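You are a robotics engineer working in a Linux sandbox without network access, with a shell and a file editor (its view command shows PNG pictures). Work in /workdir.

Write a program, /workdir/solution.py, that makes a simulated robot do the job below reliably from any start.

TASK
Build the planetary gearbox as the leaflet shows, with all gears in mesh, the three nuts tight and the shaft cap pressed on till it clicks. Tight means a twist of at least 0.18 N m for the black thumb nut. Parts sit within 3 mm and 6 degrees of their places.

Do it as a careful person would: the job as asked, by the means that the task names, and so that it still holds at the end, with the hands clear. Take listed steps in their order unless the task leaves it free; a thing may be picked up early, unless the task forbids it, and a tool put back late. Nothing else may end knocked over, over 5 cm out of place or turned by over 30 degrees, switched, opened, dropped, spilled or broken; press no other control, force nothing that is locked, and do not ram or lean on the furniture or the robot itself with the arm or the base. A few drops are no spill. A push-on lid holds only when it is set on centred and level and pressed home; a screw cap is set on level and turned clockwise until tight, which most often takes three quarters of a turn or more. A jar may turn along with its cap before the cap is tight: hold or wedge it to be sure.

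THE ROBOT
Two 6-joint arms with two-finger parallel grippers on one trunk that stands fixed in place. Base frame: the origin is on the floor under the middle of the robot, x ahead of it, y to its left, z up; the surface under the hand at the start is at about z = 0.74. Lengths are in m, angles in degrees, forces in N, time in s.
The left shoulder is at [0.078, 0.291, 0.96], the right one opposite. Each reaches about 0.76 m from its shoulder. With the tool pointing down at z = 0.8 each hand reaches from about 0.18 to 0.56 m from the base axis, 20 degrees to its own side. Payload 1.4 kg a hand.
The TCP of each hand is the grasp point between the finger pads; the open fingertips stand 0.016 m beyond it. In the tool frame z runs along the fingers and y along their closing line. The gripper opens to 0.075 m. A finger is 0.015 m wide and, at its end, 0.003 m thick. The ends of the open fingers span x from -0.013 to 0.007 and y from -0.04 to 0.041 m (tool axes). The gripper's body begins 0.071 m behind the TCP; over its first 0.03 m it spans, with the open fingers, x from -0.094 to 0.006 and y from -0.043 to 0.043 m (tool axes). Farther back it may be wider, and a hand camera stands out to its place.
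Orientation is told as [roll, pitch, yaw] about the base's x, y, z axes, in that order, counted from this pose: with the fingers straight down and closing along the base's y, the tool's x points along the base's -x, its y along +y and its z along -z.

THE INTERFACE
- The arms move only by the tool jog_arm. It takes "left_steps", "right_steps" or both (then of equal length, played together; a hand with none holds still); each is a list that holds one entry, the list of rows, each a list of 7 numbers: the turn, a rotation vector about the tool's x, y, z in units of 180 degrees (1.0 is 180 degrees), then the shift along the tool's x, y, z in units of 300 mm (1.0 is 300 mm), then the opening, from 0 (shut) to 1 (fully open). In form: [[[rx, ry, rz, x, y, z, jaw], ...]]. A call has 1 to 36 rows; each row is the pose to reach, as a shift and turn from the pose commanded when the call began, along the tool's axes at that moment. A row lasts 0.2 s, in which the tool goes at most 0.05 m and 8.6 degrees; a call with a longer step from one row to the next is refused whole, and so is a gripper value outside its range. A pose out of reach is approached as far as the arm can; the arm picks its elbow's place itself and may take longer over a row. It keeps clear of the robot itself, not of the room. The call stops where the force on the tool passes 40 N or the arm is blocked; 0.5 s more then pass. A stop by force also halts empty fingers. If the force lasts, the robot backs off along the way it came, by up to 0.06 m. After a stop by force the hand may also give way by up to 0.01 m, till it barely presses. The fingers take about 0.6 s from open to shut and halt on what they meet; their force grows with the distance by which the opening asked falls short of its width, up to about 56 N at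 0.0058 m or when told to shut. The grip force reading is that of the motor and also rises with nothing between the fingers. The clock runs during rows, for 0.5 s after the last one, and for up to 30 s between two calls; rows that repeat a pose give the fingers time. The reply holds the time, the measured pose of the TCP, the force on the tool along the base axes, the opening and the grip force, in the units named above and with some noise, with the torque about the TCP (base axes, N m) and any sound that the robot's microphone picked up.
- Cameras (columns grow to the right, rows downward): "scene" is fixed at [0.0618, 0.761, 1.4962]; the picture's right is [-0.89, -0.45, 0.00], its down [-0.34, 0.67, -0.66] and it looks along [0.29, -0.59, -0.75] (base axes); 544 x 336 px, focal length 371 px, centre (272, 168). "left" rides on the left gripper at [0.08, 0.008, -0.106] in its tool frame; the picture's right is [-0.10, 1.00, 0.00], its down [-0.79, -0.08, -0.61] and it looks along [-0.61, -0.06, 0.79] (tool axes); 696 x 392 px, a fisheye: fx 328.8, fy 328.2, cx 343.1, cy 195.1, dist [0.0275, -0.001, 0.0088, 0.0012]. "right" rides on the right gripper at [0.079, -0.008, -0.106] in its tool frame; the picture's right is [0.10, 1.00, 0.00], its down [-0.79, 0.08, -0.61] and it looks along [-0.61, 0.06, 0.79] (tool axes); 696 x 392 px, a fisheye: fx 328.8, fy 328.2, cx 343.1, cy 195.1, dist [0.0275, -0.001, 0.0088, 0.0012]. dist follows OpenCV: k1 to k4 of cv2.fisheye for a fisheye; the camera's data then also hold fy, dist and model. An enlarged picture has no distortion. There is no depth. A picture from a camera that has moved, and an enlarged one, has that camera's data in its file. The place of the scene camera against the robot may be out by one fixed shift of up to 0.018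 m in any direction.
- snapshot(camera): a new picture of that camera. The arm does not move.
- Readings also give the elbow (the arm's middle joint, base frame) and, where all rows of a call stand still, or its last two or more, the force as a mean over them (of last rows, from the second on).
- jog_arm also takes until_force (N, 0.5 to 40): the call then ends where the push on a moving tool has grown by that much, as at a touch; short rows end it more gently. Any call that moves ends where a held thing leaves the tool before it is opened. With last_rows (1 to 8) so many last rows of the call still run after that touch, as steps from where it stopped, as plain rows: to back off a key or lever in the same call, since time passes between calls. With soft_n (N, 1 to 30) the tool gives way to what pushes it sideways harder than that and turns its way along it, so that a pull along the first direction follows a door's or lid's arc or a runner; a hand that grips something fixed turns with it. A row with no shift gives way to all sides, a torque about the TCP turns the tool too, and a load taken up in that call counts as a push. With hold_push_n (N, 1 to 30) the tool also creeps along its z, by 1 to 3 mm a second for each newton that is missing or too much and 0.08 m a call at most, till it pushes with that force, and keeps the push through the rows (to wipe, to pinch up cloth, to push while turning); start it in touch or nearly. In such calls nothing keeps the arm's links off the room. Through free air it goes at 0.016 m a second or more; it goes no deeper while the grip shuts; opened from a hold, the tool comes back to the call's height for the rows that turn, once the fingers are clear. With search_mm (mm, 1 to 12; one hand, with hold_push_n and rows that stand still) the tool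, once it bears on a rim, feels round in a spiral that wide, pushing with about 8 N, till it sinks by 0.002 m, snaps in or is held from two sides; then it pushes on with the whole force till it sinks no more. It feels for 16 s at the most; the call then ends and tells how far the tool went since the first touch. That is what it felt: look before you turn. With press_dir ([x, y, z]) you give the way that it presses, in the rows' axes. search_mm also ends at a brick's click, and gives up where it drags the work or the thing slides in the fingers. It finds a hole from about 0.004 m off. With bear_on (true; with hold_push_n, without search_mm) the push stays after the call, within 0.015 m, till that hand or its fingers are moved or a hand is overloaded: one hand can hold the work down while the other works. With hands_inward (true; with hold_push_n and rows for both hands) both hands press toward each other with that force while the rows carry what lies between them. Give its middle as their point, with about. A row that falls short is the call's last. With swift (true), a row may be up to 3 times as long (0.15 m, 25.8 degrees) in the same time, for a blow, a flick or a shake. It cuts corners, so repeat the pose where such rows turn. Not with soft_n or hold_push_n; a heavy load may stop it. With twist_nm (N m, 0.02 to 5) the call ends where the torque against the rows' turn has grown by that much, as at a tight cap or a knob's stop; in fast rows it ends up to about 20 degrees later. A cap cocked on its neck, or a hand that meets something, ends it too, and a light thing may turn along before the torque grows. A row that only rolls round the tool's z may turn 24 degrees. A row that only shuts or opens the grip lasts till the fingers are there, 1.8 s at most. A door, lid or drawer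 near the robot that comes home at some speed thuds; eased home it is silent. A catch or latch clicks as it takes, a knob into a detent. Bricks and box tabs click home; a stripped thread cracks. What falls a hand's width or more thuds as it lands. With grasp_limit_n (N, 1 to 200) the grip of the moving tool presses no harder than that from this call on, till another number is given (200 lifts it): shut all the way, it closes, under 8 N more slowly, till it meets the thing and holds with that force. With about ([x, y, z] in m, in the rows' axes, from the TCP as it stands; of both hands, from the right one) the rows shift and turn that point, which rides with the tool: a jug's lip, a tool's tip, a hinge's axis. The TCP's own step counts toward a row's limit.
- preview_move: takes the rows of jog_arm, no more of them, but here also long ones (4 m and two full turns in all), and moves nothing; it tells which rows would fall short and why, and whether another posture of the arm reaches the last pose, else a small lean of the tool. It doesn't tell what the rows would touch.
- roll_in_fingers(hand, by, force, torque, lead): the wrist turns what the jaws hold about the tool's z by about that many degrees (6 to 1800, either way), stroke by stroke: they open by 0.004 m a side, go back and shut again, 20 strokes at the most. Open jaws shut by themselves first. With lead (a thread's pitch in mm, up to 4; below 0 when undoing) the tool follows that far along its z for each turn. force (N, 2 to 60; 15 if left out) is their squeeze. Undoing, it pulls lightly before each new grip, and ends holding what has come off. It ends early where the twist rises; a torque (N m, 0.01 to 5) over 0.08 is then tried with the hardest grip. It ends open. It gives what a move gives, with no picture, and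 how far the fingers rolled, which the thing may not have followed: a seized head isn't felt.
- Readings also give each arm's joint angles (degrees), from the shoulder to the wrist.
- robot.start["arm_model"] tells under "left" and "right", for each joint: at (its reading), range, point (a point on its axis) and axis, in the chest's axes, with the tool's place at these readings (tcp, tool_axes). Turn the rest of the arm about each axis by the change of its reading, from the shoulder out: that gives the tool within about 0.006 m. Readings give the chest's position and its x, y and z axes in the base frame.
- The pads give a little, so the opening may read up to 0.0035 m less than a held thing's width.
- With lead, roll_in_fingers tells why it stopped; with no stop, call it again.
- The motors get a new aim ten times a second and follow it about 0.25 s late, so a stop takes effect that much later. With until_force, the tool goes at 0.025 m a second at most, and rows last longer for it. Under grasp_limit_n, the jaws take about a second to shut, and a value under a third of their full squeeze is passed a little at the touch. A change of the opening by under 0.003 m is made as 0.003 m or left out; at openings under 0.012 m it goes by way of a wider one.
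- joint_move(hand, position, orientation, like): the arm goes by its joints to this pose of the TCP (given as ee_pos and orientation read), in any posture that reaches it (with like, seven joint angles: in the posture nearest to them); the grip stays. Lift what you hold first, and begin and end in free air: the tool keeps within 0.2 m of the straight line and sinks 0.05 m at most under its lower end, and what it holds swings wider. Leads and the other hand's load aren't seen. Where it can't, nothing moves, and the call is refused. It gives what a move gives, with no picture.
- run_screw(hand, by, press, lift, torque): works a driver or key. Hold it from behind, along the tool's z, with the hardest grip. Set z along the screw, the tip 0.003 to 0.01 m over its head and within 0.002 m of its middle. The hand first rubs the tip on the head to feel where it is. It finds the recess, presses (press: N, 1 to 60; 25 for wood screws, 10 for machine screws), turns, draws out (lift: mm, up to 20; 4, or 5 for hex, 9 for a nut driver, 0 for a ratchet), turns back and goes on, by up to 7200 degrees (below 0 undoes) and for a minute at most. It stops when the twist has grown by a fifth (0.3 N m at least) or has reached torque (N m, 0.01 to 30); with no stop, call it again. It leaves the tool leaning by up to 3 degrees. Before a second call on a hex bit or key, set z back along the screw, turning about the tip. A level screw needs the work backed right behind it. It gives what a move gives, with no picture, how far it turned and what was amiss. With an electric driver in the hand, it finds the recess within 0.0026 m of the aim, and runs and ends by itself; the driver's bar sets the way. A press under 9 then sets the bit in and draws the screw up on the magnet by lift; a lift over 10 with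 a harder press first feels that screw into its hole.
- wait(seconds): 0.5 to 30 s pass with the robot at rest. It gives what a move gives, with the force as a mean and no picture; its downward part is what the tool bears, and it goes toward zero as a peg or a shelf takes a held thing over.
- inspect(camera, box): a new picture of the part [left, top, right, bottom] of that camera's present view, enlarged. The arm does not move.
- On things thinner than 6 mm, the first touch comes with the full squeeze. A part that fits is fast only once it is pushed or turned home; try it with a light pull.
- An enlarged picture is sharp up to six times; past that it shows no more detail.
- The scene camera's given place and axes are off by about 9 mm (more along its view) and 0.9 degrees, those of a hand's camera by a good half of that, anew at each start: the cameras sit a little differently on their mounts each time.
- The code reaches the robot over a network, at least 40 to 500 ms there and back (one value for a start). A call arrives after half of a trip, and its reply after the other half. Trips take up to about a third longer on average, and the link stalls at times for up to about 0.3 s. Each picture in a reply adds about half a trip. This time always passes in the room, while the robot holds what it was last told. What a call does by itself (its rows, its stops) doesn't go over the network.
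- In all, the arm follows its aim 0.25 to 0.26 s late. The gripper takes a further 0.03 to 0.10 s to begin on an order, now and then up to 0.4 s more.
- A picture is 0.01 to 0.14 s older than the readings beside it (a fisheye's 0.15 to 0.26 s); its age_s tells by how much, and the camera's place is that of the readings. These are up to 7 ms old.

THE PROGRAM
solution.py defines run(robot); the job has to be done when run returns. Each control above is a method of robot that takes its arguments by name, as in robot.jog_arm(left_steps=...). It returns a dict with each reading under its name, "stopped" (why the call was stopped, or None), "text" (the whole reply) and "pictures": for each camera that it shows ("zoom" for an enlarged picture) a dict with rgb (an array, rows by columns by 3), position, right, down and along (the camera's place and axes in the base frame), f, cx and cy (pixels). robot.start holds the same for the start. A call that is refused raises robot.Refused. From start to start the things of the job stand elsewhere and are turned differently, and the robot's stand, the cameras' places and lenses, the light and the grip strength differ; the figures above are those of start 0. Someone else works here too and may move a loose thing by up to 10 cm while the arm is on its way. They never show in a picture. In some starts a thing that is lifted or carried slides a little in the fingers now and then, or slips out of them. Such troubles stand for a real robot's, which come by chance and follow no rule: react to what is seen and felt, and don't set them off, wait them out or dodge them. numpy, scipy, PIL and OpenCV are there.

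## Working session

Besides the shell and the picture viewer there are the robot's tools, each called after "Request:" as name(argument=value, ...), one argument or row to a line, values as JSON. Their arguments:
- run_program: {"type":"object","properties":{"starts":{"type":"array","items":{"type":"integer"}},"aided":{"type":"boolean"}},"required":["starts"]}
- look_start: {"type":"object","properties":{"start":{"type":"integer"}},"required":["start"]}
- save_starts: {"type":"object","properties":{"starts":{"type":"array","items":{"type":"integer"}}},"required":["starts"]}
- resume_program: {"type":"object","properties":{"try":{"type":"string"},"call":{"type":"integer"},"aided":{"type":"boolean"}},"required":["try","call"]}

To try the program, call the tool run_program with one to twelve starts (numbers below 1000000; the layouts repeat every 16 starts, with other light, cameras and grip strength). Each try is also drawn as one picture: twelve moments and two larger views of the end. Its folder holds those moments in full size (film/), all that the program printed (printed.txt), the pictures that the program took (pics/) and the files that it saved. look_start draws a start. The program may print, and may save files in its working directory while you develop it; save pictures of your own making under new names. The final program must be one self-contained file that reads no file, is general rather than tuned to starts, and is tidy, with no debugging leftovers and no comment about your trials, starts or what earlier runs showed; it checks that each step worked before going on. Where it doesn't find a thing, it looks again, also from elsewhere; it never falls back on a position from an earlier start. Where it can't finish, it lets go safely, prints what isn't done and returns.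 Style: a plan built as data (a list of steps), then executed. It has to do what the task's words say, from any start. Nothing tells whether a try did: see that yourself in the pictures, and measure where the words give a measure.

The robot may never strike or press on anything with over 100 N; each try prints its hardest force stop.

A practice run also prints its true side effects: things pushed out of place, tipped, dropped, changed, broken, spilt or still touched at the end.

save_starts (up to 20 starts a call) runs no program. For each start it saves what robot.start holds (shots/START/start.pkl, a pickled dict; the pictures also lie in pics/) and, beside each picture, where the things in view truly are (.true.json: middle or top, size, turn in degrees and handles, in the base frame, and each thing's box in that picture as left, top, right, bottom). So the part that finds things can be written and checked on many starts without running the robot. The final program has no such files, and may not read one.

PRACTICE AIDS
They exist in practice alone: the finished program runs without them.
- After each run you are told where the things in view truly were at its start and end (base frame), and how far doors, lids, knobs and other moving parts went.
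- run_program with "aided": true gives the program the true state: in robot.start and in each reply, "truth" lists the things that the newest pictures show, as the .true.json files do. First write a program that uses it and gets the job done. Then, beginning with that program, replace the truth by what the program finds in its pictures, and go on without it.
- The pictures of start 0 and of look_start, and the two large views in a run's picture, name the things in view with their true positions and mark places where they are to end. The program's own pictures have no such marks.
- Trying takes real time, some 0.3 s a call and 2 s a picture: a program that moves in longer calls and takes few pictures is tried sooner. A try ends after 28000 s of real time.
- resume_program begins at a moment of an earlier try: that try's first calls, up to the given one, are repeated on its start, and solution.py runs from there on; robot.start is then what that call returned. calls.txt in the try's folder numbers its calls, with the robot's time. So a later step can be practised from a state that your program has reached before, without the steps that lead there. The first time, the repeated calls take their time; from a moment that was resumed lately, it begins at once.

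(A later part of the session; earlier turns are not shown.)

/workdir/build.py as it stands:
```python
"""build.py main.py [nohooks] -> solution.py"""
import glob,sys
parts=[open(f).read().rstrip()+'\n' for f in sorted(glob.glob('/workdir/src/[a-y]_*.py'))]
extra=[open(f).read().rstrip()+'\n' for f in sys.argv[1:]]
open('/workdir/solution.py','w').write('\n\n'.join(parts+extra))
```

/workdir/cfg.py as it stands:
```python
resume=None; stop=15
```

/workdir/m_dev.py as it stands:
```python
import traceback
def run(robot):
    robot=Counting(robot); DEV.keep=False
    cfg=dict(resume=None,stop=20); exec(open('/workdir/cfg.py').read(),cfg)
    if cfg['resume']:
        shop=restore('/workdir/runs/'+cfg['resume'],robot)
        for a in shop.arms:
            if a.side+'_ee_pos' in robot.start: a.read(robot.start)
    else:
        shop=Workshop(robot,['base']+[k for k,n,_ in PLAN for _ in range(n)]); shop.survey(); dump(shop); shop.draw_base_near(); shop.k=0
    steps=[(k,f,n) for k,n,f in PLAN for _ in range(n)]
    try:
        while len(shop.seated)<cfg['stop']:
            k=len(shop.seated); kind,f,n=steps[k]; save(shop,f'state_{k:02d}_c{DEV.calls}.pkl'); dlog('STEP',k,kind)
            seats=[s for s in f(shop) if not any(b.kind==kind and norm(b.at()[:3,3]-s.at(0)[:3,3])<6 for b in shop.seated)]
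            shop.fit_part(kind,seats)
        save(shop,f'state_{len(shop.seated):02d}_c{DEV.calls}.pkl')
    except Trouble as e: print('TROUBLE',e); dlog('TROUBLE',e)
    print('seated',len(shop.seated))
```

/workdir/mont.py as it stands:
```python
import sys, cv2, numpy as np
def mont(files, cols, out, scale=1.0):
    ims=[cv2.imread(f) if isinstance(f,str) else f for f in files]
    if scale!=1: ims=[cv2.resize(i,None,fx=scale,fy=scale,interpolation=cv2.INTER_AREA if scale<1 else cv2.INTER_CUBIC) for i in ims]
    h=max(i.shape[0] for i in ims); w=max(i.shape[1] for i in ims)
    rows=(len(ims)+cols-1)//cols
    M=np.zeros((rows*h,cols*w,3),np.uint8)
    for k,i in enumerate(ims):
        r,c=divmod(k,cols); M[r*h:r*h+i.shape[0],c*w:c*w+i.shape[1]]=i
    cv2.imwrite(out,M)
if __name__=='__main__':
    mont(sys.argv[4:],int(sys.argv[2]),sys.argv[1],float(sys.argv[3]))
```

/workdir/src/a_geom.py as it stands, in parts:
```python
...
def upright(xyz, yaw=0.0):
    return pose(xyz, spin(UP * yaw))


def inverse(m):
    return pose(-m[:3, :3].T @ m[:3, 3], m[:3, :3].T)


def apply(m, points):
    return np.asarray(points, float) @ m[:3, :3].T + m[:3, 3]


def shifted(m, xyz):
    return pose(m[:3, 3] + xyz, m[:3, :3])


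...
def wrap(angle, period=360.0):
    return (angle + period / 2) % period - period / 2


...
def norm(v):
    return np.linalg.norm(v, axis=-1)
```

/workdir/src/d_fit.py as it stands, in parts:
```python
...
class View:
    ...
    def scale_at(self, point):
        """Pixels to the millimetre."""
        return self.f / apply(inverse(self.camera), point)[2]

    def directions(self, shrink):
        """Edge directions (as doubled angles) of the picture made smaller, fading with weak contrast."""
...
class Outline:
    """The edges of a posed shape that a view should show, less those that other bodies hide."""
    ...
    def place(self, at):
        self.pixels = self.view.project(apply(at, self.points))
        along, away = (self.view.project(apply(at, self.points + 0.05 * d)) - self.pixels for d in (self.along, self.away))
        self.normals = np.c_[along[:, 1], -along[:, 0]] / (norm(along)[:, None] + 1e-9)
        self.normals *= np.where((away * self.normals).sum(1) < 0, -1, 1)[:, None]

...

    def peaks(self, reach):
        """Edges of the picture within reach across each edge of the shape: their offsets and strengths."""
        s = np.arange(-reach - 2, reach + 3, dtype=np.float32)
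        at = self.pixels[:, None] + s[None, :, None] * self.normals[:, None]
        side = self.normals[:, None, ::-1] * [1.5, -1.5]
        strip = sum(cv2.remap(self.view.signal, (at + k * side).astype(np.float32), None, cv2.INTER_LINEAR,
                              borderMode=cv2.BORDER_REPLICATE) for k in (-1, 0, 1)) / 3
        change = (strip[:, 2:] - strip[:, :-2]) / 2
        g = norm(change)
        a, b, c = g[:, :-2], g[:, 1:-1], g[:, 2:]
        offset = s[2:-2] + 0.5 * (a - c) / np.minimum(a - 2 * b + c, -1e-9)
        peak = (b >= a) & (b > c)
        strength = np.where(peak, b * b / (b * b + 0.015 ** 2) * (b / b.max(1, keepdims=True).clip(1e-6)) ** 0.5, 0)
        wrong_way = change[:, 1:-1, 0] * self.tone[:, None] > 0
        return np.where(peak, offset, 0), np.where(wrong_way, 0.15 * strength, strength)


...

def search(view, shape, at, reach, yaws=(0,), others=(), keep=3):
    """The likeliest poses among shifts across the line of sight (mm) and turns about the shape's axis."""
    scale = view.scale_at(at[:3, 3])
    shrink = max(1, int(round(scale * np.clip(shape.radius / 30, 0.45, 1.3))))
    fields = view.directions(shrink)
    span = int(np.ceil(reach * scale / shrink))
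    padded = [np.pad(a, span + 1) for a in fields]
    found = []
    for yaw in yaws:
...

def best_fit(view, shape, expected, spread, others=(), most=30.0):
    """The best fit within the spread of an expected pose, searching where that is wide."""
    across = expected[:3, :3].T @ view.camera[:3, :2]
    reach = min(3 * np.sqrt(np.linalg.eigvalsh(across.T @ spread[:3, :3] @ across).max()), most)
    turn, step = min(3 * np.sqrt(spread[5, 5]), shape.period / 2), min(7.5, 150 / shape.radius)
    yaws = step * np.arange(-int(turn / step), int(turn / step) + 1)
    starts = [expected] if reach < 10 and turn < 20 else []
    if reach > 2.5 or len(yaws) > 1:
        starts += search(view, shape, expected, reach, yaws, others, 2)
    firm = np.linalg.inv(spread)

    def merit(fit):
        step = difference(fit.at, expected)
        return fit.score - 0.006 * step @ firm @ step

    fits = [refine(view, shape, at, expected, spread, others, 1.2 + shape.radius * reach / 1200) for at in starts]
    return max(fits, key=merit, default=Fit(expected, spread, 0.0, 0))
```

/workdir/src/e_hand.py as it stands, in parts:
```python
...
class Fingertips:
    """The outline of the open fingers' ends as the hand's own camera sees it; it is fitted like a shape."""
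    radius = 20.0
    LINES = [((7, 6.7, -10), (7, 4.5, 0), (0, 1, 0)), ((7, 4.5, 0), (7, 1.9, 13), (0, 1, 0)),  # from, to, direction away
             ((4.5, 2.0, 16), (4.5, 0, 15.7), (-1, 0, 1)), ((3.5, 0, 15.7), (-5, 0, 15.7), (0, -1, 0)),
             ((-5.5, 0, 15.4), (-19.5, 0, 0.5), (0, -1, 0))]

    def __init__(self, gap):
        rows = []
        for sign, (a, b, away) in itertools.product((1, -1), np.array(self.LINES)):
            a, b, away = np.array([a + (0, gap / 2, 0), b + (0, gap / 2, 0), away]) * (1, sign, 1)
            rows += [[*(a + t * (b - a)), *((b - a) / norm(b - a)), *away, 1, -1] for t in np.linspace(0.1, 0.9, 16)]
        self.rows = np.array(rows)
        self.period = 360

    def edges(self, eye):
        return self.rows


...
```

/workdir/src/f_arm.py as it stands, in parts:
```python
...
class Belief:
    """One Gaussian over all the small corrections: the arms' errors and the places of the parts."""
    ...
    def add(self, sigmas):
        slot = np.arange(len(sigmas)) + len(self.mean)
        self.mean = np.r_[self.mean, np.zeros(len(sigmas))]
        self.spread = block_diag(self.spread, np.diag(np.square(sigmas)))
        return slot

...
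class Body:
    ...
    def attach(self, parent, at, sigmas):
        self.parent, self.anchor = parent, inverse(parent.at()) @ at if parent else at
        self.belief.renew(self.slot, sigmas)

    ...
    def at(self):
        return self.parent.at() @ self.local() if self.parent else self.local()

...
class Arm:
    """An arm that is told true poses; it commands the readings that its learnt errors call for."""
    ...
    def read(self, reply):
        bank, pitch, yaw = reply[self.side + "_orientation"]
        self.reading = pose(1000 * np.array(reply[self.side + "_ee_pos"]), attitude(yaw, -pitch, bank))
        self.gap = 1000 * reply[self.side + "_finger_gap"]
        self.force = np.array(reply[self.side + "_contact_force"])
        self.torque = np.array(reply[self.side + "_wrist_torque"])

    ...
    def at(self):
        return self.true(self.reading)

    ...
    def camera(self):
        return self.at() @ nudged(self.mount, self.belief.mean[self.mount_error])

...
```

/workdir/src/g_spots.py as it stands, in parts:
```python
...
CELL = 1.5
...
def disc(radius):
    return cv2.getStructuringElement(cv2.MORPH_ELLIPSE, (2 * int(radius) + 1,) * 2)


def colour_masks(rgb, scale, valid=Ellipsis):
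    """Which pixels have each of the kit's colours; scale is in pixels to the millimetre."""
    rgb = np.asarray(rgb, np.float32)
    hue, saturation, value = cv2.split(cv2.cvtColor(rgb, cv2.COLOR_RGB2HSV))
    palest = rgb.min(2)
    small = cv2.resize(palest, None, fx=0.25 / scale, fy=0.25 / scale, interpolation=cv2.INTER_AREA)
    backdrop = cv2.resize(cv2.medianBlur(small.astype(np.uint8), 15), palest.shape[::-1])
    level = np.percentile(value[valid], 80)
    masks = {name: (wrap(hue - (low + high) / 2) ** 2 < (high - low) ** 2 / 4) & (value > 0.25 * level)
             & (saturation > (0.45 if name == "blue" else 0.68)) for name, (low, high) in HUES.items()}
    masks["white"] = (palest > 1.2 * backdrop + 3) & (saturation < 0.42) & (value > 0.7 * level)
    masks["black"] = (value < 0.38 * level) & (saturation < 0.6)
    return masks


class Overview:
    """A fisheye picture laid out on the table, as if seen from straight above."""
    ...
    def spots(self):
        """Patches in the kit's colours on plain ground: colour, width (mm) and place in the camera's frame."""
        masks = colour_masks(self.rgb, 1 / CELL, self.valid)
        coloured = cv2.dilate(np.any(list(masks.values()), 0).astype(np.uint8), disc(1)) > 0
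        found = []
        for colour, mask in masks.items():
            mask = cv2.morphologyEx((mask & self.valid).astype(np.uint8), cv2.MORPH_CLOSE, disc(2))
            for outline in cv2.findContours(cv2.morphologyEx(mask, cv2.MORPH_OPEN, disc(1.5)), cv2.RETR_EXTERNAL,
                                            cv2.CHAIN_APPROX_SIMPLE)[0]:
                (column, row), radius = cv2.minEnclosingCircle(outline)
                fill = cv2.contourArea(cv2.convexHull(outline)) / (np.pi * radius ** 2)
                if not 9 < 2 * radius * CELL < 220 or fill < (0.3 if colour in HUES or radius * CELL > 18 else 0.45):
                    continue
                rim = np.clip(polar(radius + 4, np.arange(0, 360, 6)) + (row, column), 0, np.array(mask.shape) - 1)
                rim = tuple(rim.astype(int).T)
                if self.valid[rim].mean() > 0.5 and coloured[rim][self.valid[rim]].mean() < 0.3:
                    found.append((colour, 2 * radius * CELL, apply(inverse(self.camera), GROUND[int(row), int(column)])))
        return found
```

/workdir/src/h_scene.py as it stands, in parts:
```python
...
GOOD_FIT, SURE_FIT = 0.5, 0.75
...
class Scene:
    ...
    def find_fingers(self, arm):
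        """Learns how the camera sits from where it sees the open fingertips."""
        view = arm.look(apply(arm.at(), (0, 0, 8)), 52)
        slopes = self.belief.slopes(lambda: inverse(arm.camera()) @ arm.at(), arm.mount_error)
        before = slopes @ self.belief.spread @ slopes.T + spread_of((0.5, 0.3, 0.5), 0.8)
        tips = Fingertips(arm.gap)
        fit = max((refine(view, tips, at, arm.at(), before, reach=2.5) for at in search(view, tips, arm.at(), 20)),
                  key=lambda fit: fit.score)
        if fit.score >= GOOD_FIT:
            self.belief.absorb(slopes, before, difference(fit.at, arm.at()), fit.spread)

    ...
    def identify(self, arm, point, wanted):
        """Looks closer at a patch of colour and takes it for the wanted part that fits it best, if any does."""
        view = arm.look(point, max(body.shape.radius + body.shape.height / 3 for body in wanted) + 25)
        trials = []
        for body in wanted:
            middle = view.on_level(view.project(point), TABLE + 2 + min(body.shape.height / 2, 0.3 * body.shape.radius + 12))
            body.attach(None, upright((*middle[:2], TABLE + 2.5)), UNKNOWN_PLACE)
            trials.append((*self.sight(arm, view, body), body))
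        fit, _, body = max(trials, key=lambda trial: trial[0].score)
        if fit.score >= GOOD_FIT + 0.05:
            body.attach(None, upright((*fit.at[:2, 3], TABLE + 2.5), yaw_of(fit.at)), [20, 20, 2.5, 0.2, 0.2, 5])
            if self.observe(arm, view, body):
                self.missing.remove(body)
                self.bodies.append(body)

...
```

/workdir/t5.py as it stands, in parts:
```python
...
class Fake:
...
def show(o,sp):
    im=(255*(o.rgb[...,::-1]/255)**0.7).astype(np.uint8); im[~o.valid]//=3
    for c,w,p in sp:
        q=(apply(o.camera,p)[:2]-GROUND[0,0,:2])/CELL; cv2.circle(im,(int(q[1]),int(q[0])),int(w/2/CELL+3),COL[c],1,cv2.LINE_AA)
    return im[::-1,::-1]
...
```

View /workdir/start0/pics/000_scene.png

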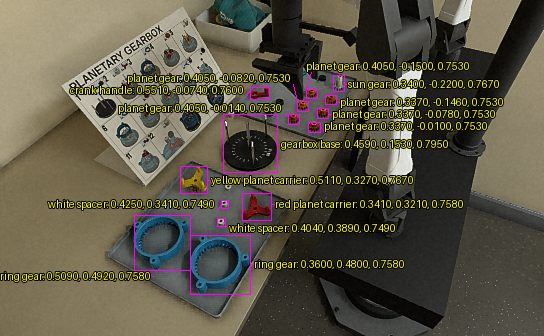

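```bash
cd /workdir && ls runs/010_start16/pics | grep -v zoom | grep png | tr '\n' ' '; head -12 runs/010_start16/dev.txt | cut -c1-200; cd runs/010_start16 && python ../../mont.py /workdir/v/a.jpg 3 0.55 fits/0000_tips_left.jpg fits/0000_tips_right.jpg fits/0047*.jpg fits/0048*.jpg fits/0049*.jpg fits/0030*.jpg
```

```text
000_left.png 000_right.png 000_scene.png 007_right.png 039_left.png 060_left.png 062_left.png 065_left.png 067_left.png 069_left.png 072_left.png 074_left.png 077_left.png 079_left.png 083_left.png [1 2s]    jog_arm left 7  [270.  439.1 962. ] [0.2, -0.3, 30.2] F [-2.4, -1.3, -1.3] T [0.03, -0.01, -0.03] gap 74.9 0.0 
[2 3s]    jog_arm right 1  [ 280.4 -432.6  961.6] [-0.6, -0.1, -0.2] F [1.1, 0.0, 0.4] T [0.0, -0.01, -0.01] gap 74.9 0.1 
[3 5s]    jog_arm right 8  [ 363.1 -199.7  965.6] [0.0, -0.4, 16.6] F [-3.1, -1.3, -1.9] T [0.03, -0.01, 0.01] gap 74.9 0.0 
[4 5s] mount right [ 3.01 -5.02 -0.92 -0.31  0.01 -0.18]
[5 7s]    jog_arm right 5  [ 324.3 -200.1  952. ] [0.0, -9.4, 5.0] F [2.0, 0.8, 0.1] T [0.01, 0.01, 0.04] gap 74.9 0.1 
[7 7s] fit 1 r ring score 0.15 n 928 d [ 21.62 -27.4    5.87  -2.46  -1.83 -42.03] at [ 497.09 -223.28  748.37] yaw -42.0 (0.8s)
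[7 7s] fit 2 r bridge score 0.97 n 673 d [ 8.1   1.99 -7.51 -2.29  2.07 10.03] at [ 492.2  -193.24  734.99] yaw 10.0 (0.5s)
[7 7s] fit 3 r bridge score 0.97 n 673 d [-0.03  0.   -7.49 -2.1   2.29 -0.  ] at [ 492.17 -193.24  735.01] yaw 10.0 (0.3s)
[8 7s] fit 4 r sun score 0.83 n 676 d [-1.06 -0.07  1.52  0.03  0.15  1.23] at [ 347.94 -218.67  744.02] yaw 1.2 (0.2s)
[8 7s] fit 5 r sun score 0.83 n 676 d [ 0.   -0.    1.51  0.03  0.15 -0.  ] at [ 347.95 -218.67  744.01] yaw 1.2 (0.1s)
[9 7s] fit 6 r planet score 0.76 n 547 d [ 2.38  4.24 -0.2   0.17 -0.12  1.31] at [341.16  -8.29 742.3 ] yaw 1.3 (0.2s)
[9 7s] fit 7 r planet score 0.76 n 547 d [ 0.01  0.01 -0.21  0.16 -0.13 -0.  ] at [341.17  -8.28 742.29] yaw 1.3 (0.1s)
```

View /workdir/v/a.jpg

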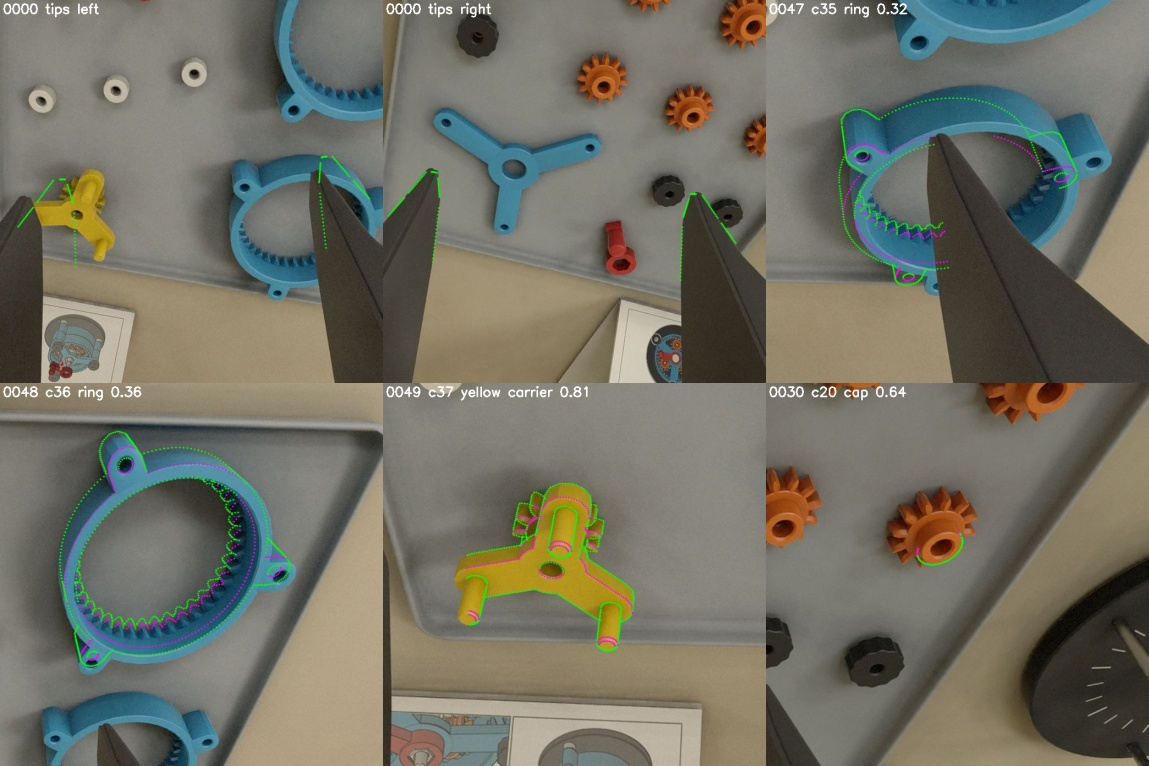

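```bash
cd /workdir && cat t5.py; cat runs/010_start16/pics/060_left.json | head -c 900; cd runs/010_start16; python ../../mont.py /workdir/v/a.jpg 2 0.8 pics/060_left.png pics/069_left.png pics/072_left.png pics/079_left.png
```

```text
from load import *
class Fake:
    def __init__(s,k): s.start=pickle.load(open(f'shots/{k}/start.pkl','rb'))
    def snapshot(s,camera): return s.start
COL=dict(red=(0,0,255),orange=(0,140,255),yellow=(0,255,255),blue=(255,100,0),white=(255,255,255),black=(255,0,255))
def show(o,sp):
    im=(255*(o.rgb[...,::-1]/255)**0.7).astype(np.uint8); im[~o.valid]//=3
    for c,w,p in sp:
        q=(apply(o.camera,p)[:2]-GROUND[0,0,:2])/CELL; cv2.circle(im,(int(q[1]),int(q[0])),int(w/2/CELL+3),COL[c],1,cv2.LINE_AA)
    return im[::-1,::-1]
if __name__=='__main__':
    ims=[]
    for k in map(int,sys.argv[2:]):
        a=Arm(Fake(k),sys.argv[1],Belief()); o=Overview(a); sp=o.spots(); ims.append(np.ascontiguousarray(show(o,sp)[60:,40:-40]))
    mont(ims,2,'v/m.png',1)
{"position": [0.2753, 0.1299, 1.0432], "right": [0.2228, 0.9748, 0.0072], "down": [0.6193, -0.1472, 0.7713], "along": [0.753, -0.1674, -0.6364], "f": 328.8, "cx": 343.1, "cy": 195.1, "fy": 328.2, "dist": [0.0275, -0.001, 0.0088, 0.0012], "model": "fisheye", "age_s": 0.214}
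```

View /workdir/v/a.jpg

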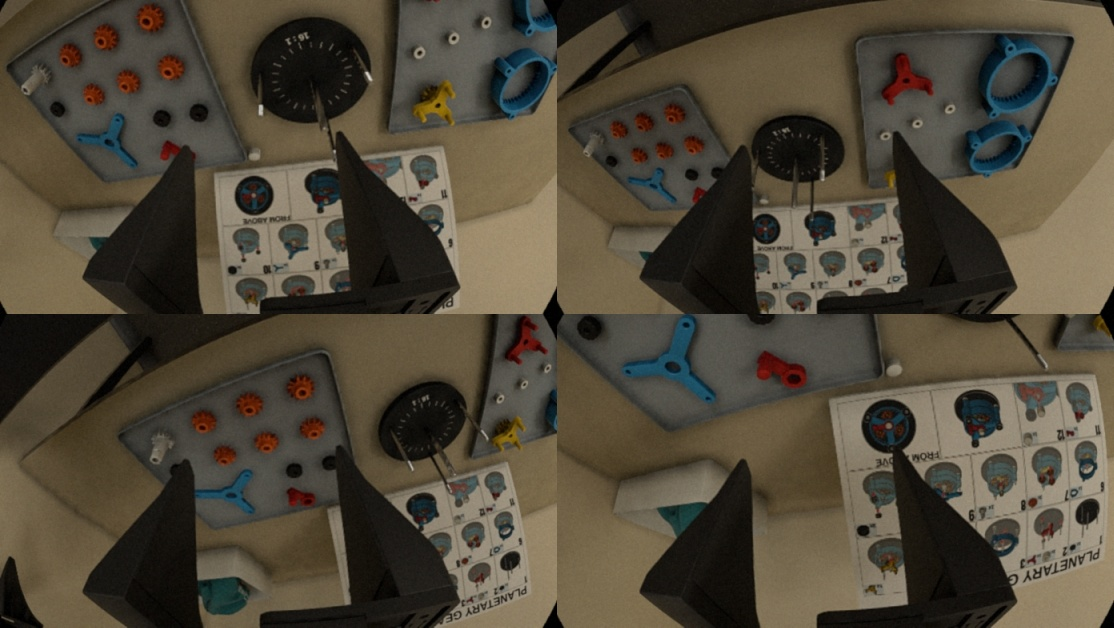

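```bash
cd /workdir && cat > t10.py <<'EOF'
from load import *
from t5 import Fake,show
import json
def arm_from(run,name):
    side=name.split('_')[1]
    a=Arm(Fake(0),side,Belief())
    j=json.load(open(f'runs/{run}/pics/{name}.json')); j['rgb']=cv2.imread(f'runs/{run}/pics/{name}.png')[...,::-1].copy()
    a.lens=j; a.robot.start['pictures'][side]=j
    return a
if __name__=='__main__':
    ims=[]
    for n in sys.argv[2:]:
        a=arm_from(sys.argv[1],n); o=Overview(a); sp=o.spots(); im=show(o,sp)
        m=colour_masks(o.rgb,1/CELL,o.valid)['black'][::-1,::-1]
        im=im.copy(); im[m&o.valid[::-1,::-1]]=(90,0,90)
        ims.append(np.ascontiguousarray(im[60:,40:-40])); print([(c,round(w)) for c,w,p in sp if c=='black'])
    mont(ims,2,'v/m.png',0.7)
EOF
python t10.py 010_start16 060_left 069_left 072_left 039_left
```

```text
[('black', 135), ('black', 37), ('black', 38), ('black', 44)]
[('black', 44), ('black', 184), ('black', 11)]
[('black', 40), ('black', 40), ('black', 176)]
[('black', 50)]
```

View /workdir/v/m.png

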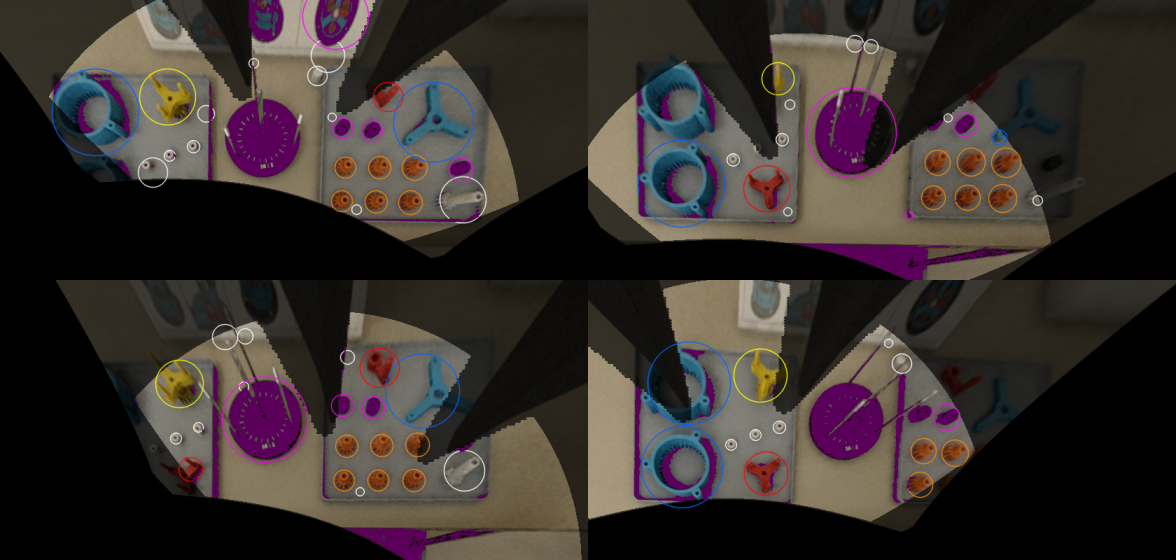

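```bash
cd /workdir && python - <<'EOF'
import re
def sub(f,a,b):
    s=open(f).read(); assert s.count(a)==1,(f,a,s.count(a)); open(f,'w').write(s.replace(a,b))
open('ed.py','w').write('''def sub(f,a,b):
    f='/workdir/'+f; s=open(f).read(); assert s.count(a)==1,(f,a,s.count(a)); open(f,'w').write(s.replace(a,b))
def between(f,a,b,new):
    """replace from the start of a up to (not including) b"""
    f='/workdir/'+f; s=open(f).read(); i=s.index(a); j=s.index(b,i+1) if b else len(s); open(f,'w').write(s[:i]+new+s[j:])
''')
from ed import *
between('src/d_fit.py','def search(','def best_fit','''def search(view, shape, at, reach, yaws=(0,), others=(), keep=3, depth=0.0):
    """The likeliest poses among shifts across (reach) and along (depth) the line of sight and turns about the axis."""
    scale = view.scale_at(at[:3, 3])
    shrink = max(1, int(round(scale * np.clip(shape.radius / 30, 0.45, 1.3))))
    span = int(np.ceil(reach * scale / shrink))
    padded = [np.pad(a, span + 1) for a in view.directions(shrink)]
    ray = at[:3, 3] - view.camera[:3, 3]
    step = 1.5 * shrink / scale / shape.radius
    count = int(depth / norm(ray) / step + 0.5)
    found = []
    for yaw in yaws:
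        outline = Outline(view, shape, at @ upright((0, 0, 0), yaw), others)
        for farther in step * np.arange(-count, count + 1) if len(outline.points) >= 20 else ():
            trial = shifted(at @ upright((0, 0, 0), yaw), farther * ray)
            outline.place(trial)
            total = outline.agreement(padded, shrink, span)
            tops = np.argwhere(total == cv2.dilate(total, np.ones((7, 7))))
            for y, x in sorted(tops, key=lambda t: -total[tuple(t)])[:keep]:
                across = np.array([x - span, y - span]) * shrink / scale
                found.append((total[y, x], yaw, across, shifted(trial, view.camera[:3, :2] @ across * (1 + farther))))
    chosen = []
    for _, yaw, across, trial in sorted(found, key=lambda f: -f[0]):
        if len(chosen) < keep and not any(norm(across - a) < 3 and abs(wrap(yaw - y, shape.period or 360)) < 9
                                          for y, a, _ in chosen):
            chosen.append((yaw, across, trial))
    return [trial for _, _, trial in chosen]


''')
sub('src/d_fit.py','''    def peaks(self, reach):''','''    def agreement(self, padded, shrink, span):
        """How well the edges' directions agree with the picture's for every shift of up to span cells."""
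        cells = np.round(np.clip(self.pixels, 0, np.array(self.view.rgb.shape[1::-1]) - 1 - shrink) / shrink).astype(int)
        low, size = cells.min(0), np.ptp(cells, axis=0) + 1
        nx, ny = self.normals.T
        total = 0
        for field, value in zip(padded, (nx * nx - ny * ny, 2 * nx * ny)):
            stencil = np.zeros(size[::-1], np.float32)
            np.add.at(stencil, tuple((cells - low).T[::-1]), value * self.weight / self.weight.sum())
            window = field[low[1] + 1:low[1] + size[1] + 2 * span + 1, low[0] + 1:low[0] + size[0] + 2 * span + 1]
            total = total + cv2.matchTemplate(window, stencil, cv2.TM_CCORR)
        return total

    def peaks(self, reach):''')
sub('src/d_fit.py','''    across = expected[:3, :3].T @ view.camera[:3, :2]
''','''    across, ray = expected[:3, :3].T @ view.camera[:3, :2], apply(inverse(expected), view.camera[:3, 3])
    depth = 2 * np.sqrt(ray @ spread[:3, :3] @ ray) / norm(ray)
''')
sub('src/d_fit.py','search(view, shape, expected, reach, yaws, others, 2)','search(view, shape, expected, reach, yaws, others, 2, depth)')
sub('src/e_hand.py','radius = 20.0','radius = 40.0')
sub('src/h_scene.py','search(view, tips, arm.at(), 20))','search(view, tips, arm.at(), 20, depth=18))')
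sub('src/g_spots.py','''            for outline in cv2.findContours(cv2.morphologyEx(mask, cv2.MORPH_OPEN, disc(1.5)), cv2.RETR_EXTERNAL,
                                            cv2.CHAIN_APPROX_SIMPLE)[0]:''','''            mask = cv2.morphologyEx(mask, cv2.MORPH_OPEN, disc(5 if colour == "black" else 1))
            for outline in cv2.findContours(mask, cv2.RETR_EXTERNAL, cv2.CHAIN_APPROX_SIMPLE)[0]:''')
EOF
python t10.py 010_start16 060_left 069_left 072_left 039_left; cat t7.py | head -30; cat runs/010_start16/pics/036_zoom.json 2>/dev/null| head -c 300; ls runs/010_start16/pics | sed -n 45,56p
```

```text
[('black', 36), ('black', 37), ('black', 44)]
[('black', 43)]
[('black', 38), ('black', 38), ('black', 63)]
[('black', 52), ('black', 47), ('black', 168)]
from load import *
from dev import RofO
M={3:[-4.93,0.79,-8.83,-0.01,0.5,0.3],13:[1.84,-4.05,2.09,-0.21,-0.43,-0.39],14:[-6.56,-1.31,8.76,-0.2,0.32,0.32]}
cases=[]
for r in (3,13,14):
    e=[e for e in pickle.load(open(f'runs/006_start{r}/log.pkl','rb'))[0] if e['tag']=='fing'][0]
    v=view_of(e['pic']); T=pose(np.array(e['pos'])*1000,RofO(e['ori'])); v.camera=inverse(T)@v.camera; cases.append((v,e['gap']*1000,M[r]))
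L,S=pickle.load(open('runs/008_start12/log.pkl','rb'))
class Fake: start=S
for e in L:
    if e['tag']=='tips': cases.append((View(e['rgb'],e['f'],*e['c'],Arm(Fake,e['side'],Belief()).mount),e['gap'],None))
ims=[]
for v,gap,m in cases:
    B=Belief(); slot=B.add(MOUNT_ERRORS); c0=v.camera
    sl=B.slopes(lambda:inverse(nudged(c0,B.mean)),slot); before=sl@B.spread@sl.T+spread_of((.5,.2,.5),.1); tips=Fingertips(gap)
    fs=[refine(v,tips,at,pose(),before,reach=r) for at in search(v,tips,pose(),18) for r in (2.5,)]
    f=max(fs,key=lambda f:f.score); B.absorb(sl,before,difference(f.at,pose()),f.spread)
    print([round(x.score,2) for x in fs],B.mean,m, 'tool err',None if m is None else difference(inverse(nudged(c0,B.mean)),inverse(nudged(c0,np.array(m)))))
    im=draw(v,[(tips,f.at)]); c=v.project(apply(f.at,(0,0,8))).astype(int); ims.append(im[max(c[1]-60,0):c[1]+140])
cv2.imwrite('v/m.png',np.vstack([i[:200] for i in ims[::2]]))
032_zoom.json
032_zoom.png
037_zoom.json
037_zoom.png
039_left.json
039_left.png
040_zoom.json
040_zoom.png
041_zoom.json
041_zoom.png
043_zoom.json
043_zoom.png
```

```bash
cd /workdir && python - <<'EOF'
from ed import *
between('src/g_spots.py','''            mask = cv2.morphologyEx((mask & self.valid)''','''                (column, row), radius''','''            mask = cv2.morphologyEx((mask & self.valid).astype(np.uint8), cv2.MORPH_CLOSE, disc(4 if colour == "black" else 2))
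            cv2.drawContours(mask, outlines(mask), -1, 1, cv2.FILLED)
            for outline in outlines(cv2.morphologyEx(mask, cv2.MORPH_OPEN, disc(5 if colour == "black" else 1))):
''')
sub('src/g_spots.py','def colour_masks(','''def outlines(mask):
    return cv2.findContours(mask, cv2.RETR_EXTERNAL, cv2.CHAIN_APPROX_SIMPLE)[0]


def colour_masks(''')
EOF
python t10.py 010_start16 060_left 069_left 072_left 039_left
```

```text
[('black', 134), ('black', 36), ('black', 37), ('black', 44)]
[('black', 43), ('black', 179)]
[('black', 38), ('black', 38), ('black', 158)]
[('black', 20), ('black', 83), ('black', 48), ('black', 170)]
```

View /workdir/v/m.png

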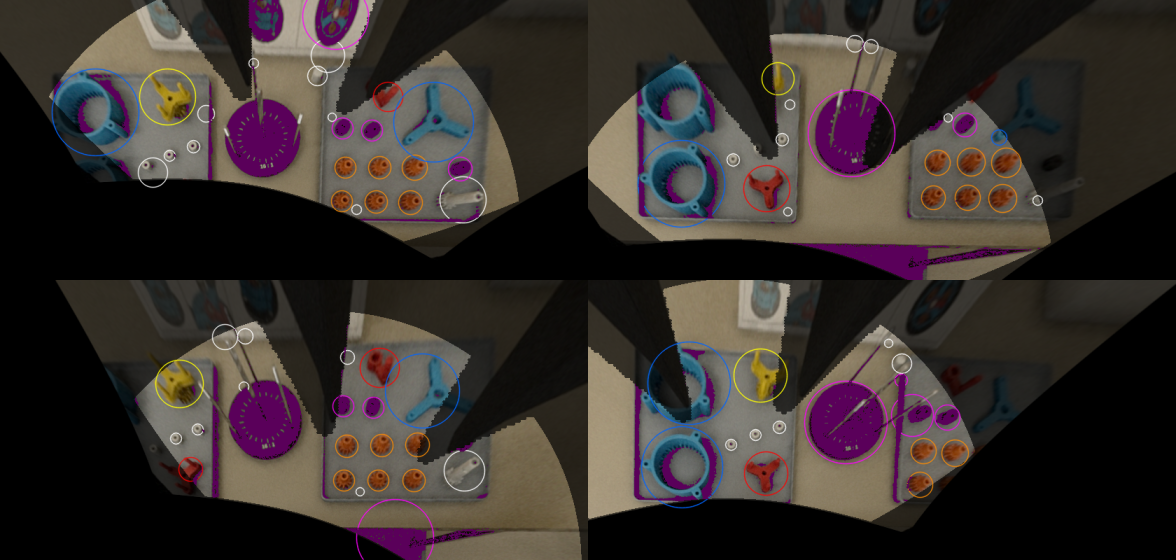

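```bash
cd /workdir && python - <<'EOF'
from ed import *
sub('src/g_spots.py','''                if self.valid[rim].mean() > 0.5 and coloured[rim][self.valid[rim]].mean() < 0.3:''','''                if self.valid[rim].mean() > 0.5 and (radius * CELL > 55 or coloured[rim][self.valid[rim]].mean() < 0.3):''')
between('src/h_scene.py','''        fit, _, body = max(trials''','''            body.attach(None, upright((*fit.at[:2, 3]''','''        fit, _, body = max(trials, key=lambda trial: trial[0].score)
        if fit.score >= GOOD_FIT + 0.05 and fit.count > 0.55 * len(Outline(view, body.shape, fit.at).points):
''')
EOF
python t10.py 010_start16 060_left 069_left 072_left 039_left; python build.py hooks.py m_dev.py; echo "resume=None; stop=4" > cfg.py
```

```text
[('black', 134), ('black', 36), ('black', 37), ('black', 44), ('black', 167)]
[('black', 43), ('black', 179)]
[('black', 38), ('black', 38), ('black', 170), ('black', 158)]
[('black', 20), ('black', 83), ('black', 48), ('black', 170)]
```

Request:
run_program(
  starts=[16],
)

```text
start 16: the program ran to its end; ended at 222 s after 140 calls; force stops 0; side effects: none; picture: runs/011_start16/film.png
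truly, at the start (base frame, m): gearbox base middle [0.459, 0.153, 0.795], turned -80.0 degrees; red planet carrier middle [0.341, 0.321, 0.758], turned -81.0 degrees; yellow planet carrier middle [0.511, 0.327, 0.767], turned -106.0 degrees; ring gear middle [0.36, 0.48, 0.758], turned -119.0 degrees; planet gear middle [0.337, -0.01, 0.753], turned -90.0 degrees; planet gear middle [0.337, -0.078, 0.753], turned -73.0 degrees; planet gear middle [0.337, -0.146, 0.753], turned -56.0 degrees; ring gear middle [0.509, 0.492, 0.758], turned -91.0 degrees; planet gear middle [0.405, -0.014, 0.753], turned -81.0 degrees; planet gear middle [0.405, -0.082, 0.753], turned -64.0 degrees; planet gear middle [0.405, -0.15, 0.753], turned -47.0 degrees; sun gear middle [0.34, -0.22, 0.767], turned -90.0 degrees; gearbox bridge middle [0.512, -0.185, 0.748], turned -82.0 degrees; crank handle middle [0.551, -0.074, 0.76], turned -148.0 degrees; white spacer middle [0.404, 0.389, 0.749], turned -91.0 degrees; white spacer middle [0.425, 0.341, 0.749], turned -91.0 degrees
truly, at the end (base frame, m): gearbox base middle [0.381, 0.15, 0.795], turned -80.0 degrees; red planet carrier middle [0.379, 0.143, 0.768], turned -20.0 degrees; yellow planet carrier middle [0.511, 0.327, 0.767], turned -106.0 degrees; ring gear middle [0.36, 0.48, 0.758], turned -119.0 degrees; planet gear middle [0.337, -0.01, 0.753], turned -90.0 degrees; planet gear middle [0.337, -0.078, 0.753], turned -73.0 degrees; planet gear middle [0.337, -0.146, 0.753], turned -56.0 degrees; ring gear middle [0.509, 0.492, 0.758], turned -91.0 degrees; planet gear middle [0.405, -0.014, 0.753], turned -81.0 degrees; planet gear middle [0.405, -0.082, 0.753], turned -64.0 degrees; planet gear middle [0.405,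 -0.15, 0.753], turned -47.0 degrees; sun gear middle [0.34, -0.22, 0.767], turned -90.0 degrees; gearbox bridge middle [0.512, -0.185, 0.748], turned -82.0 degrees; crank handle middle [0.551, -0.074, 0.76], turned -148.0 degrees; white spacer middle [0.36, 0.091, 0.759], turned 119.0 degrees; white spacer middle [0.342, 0.197, 0.759], turned -64.0 degrees
seated 4
```

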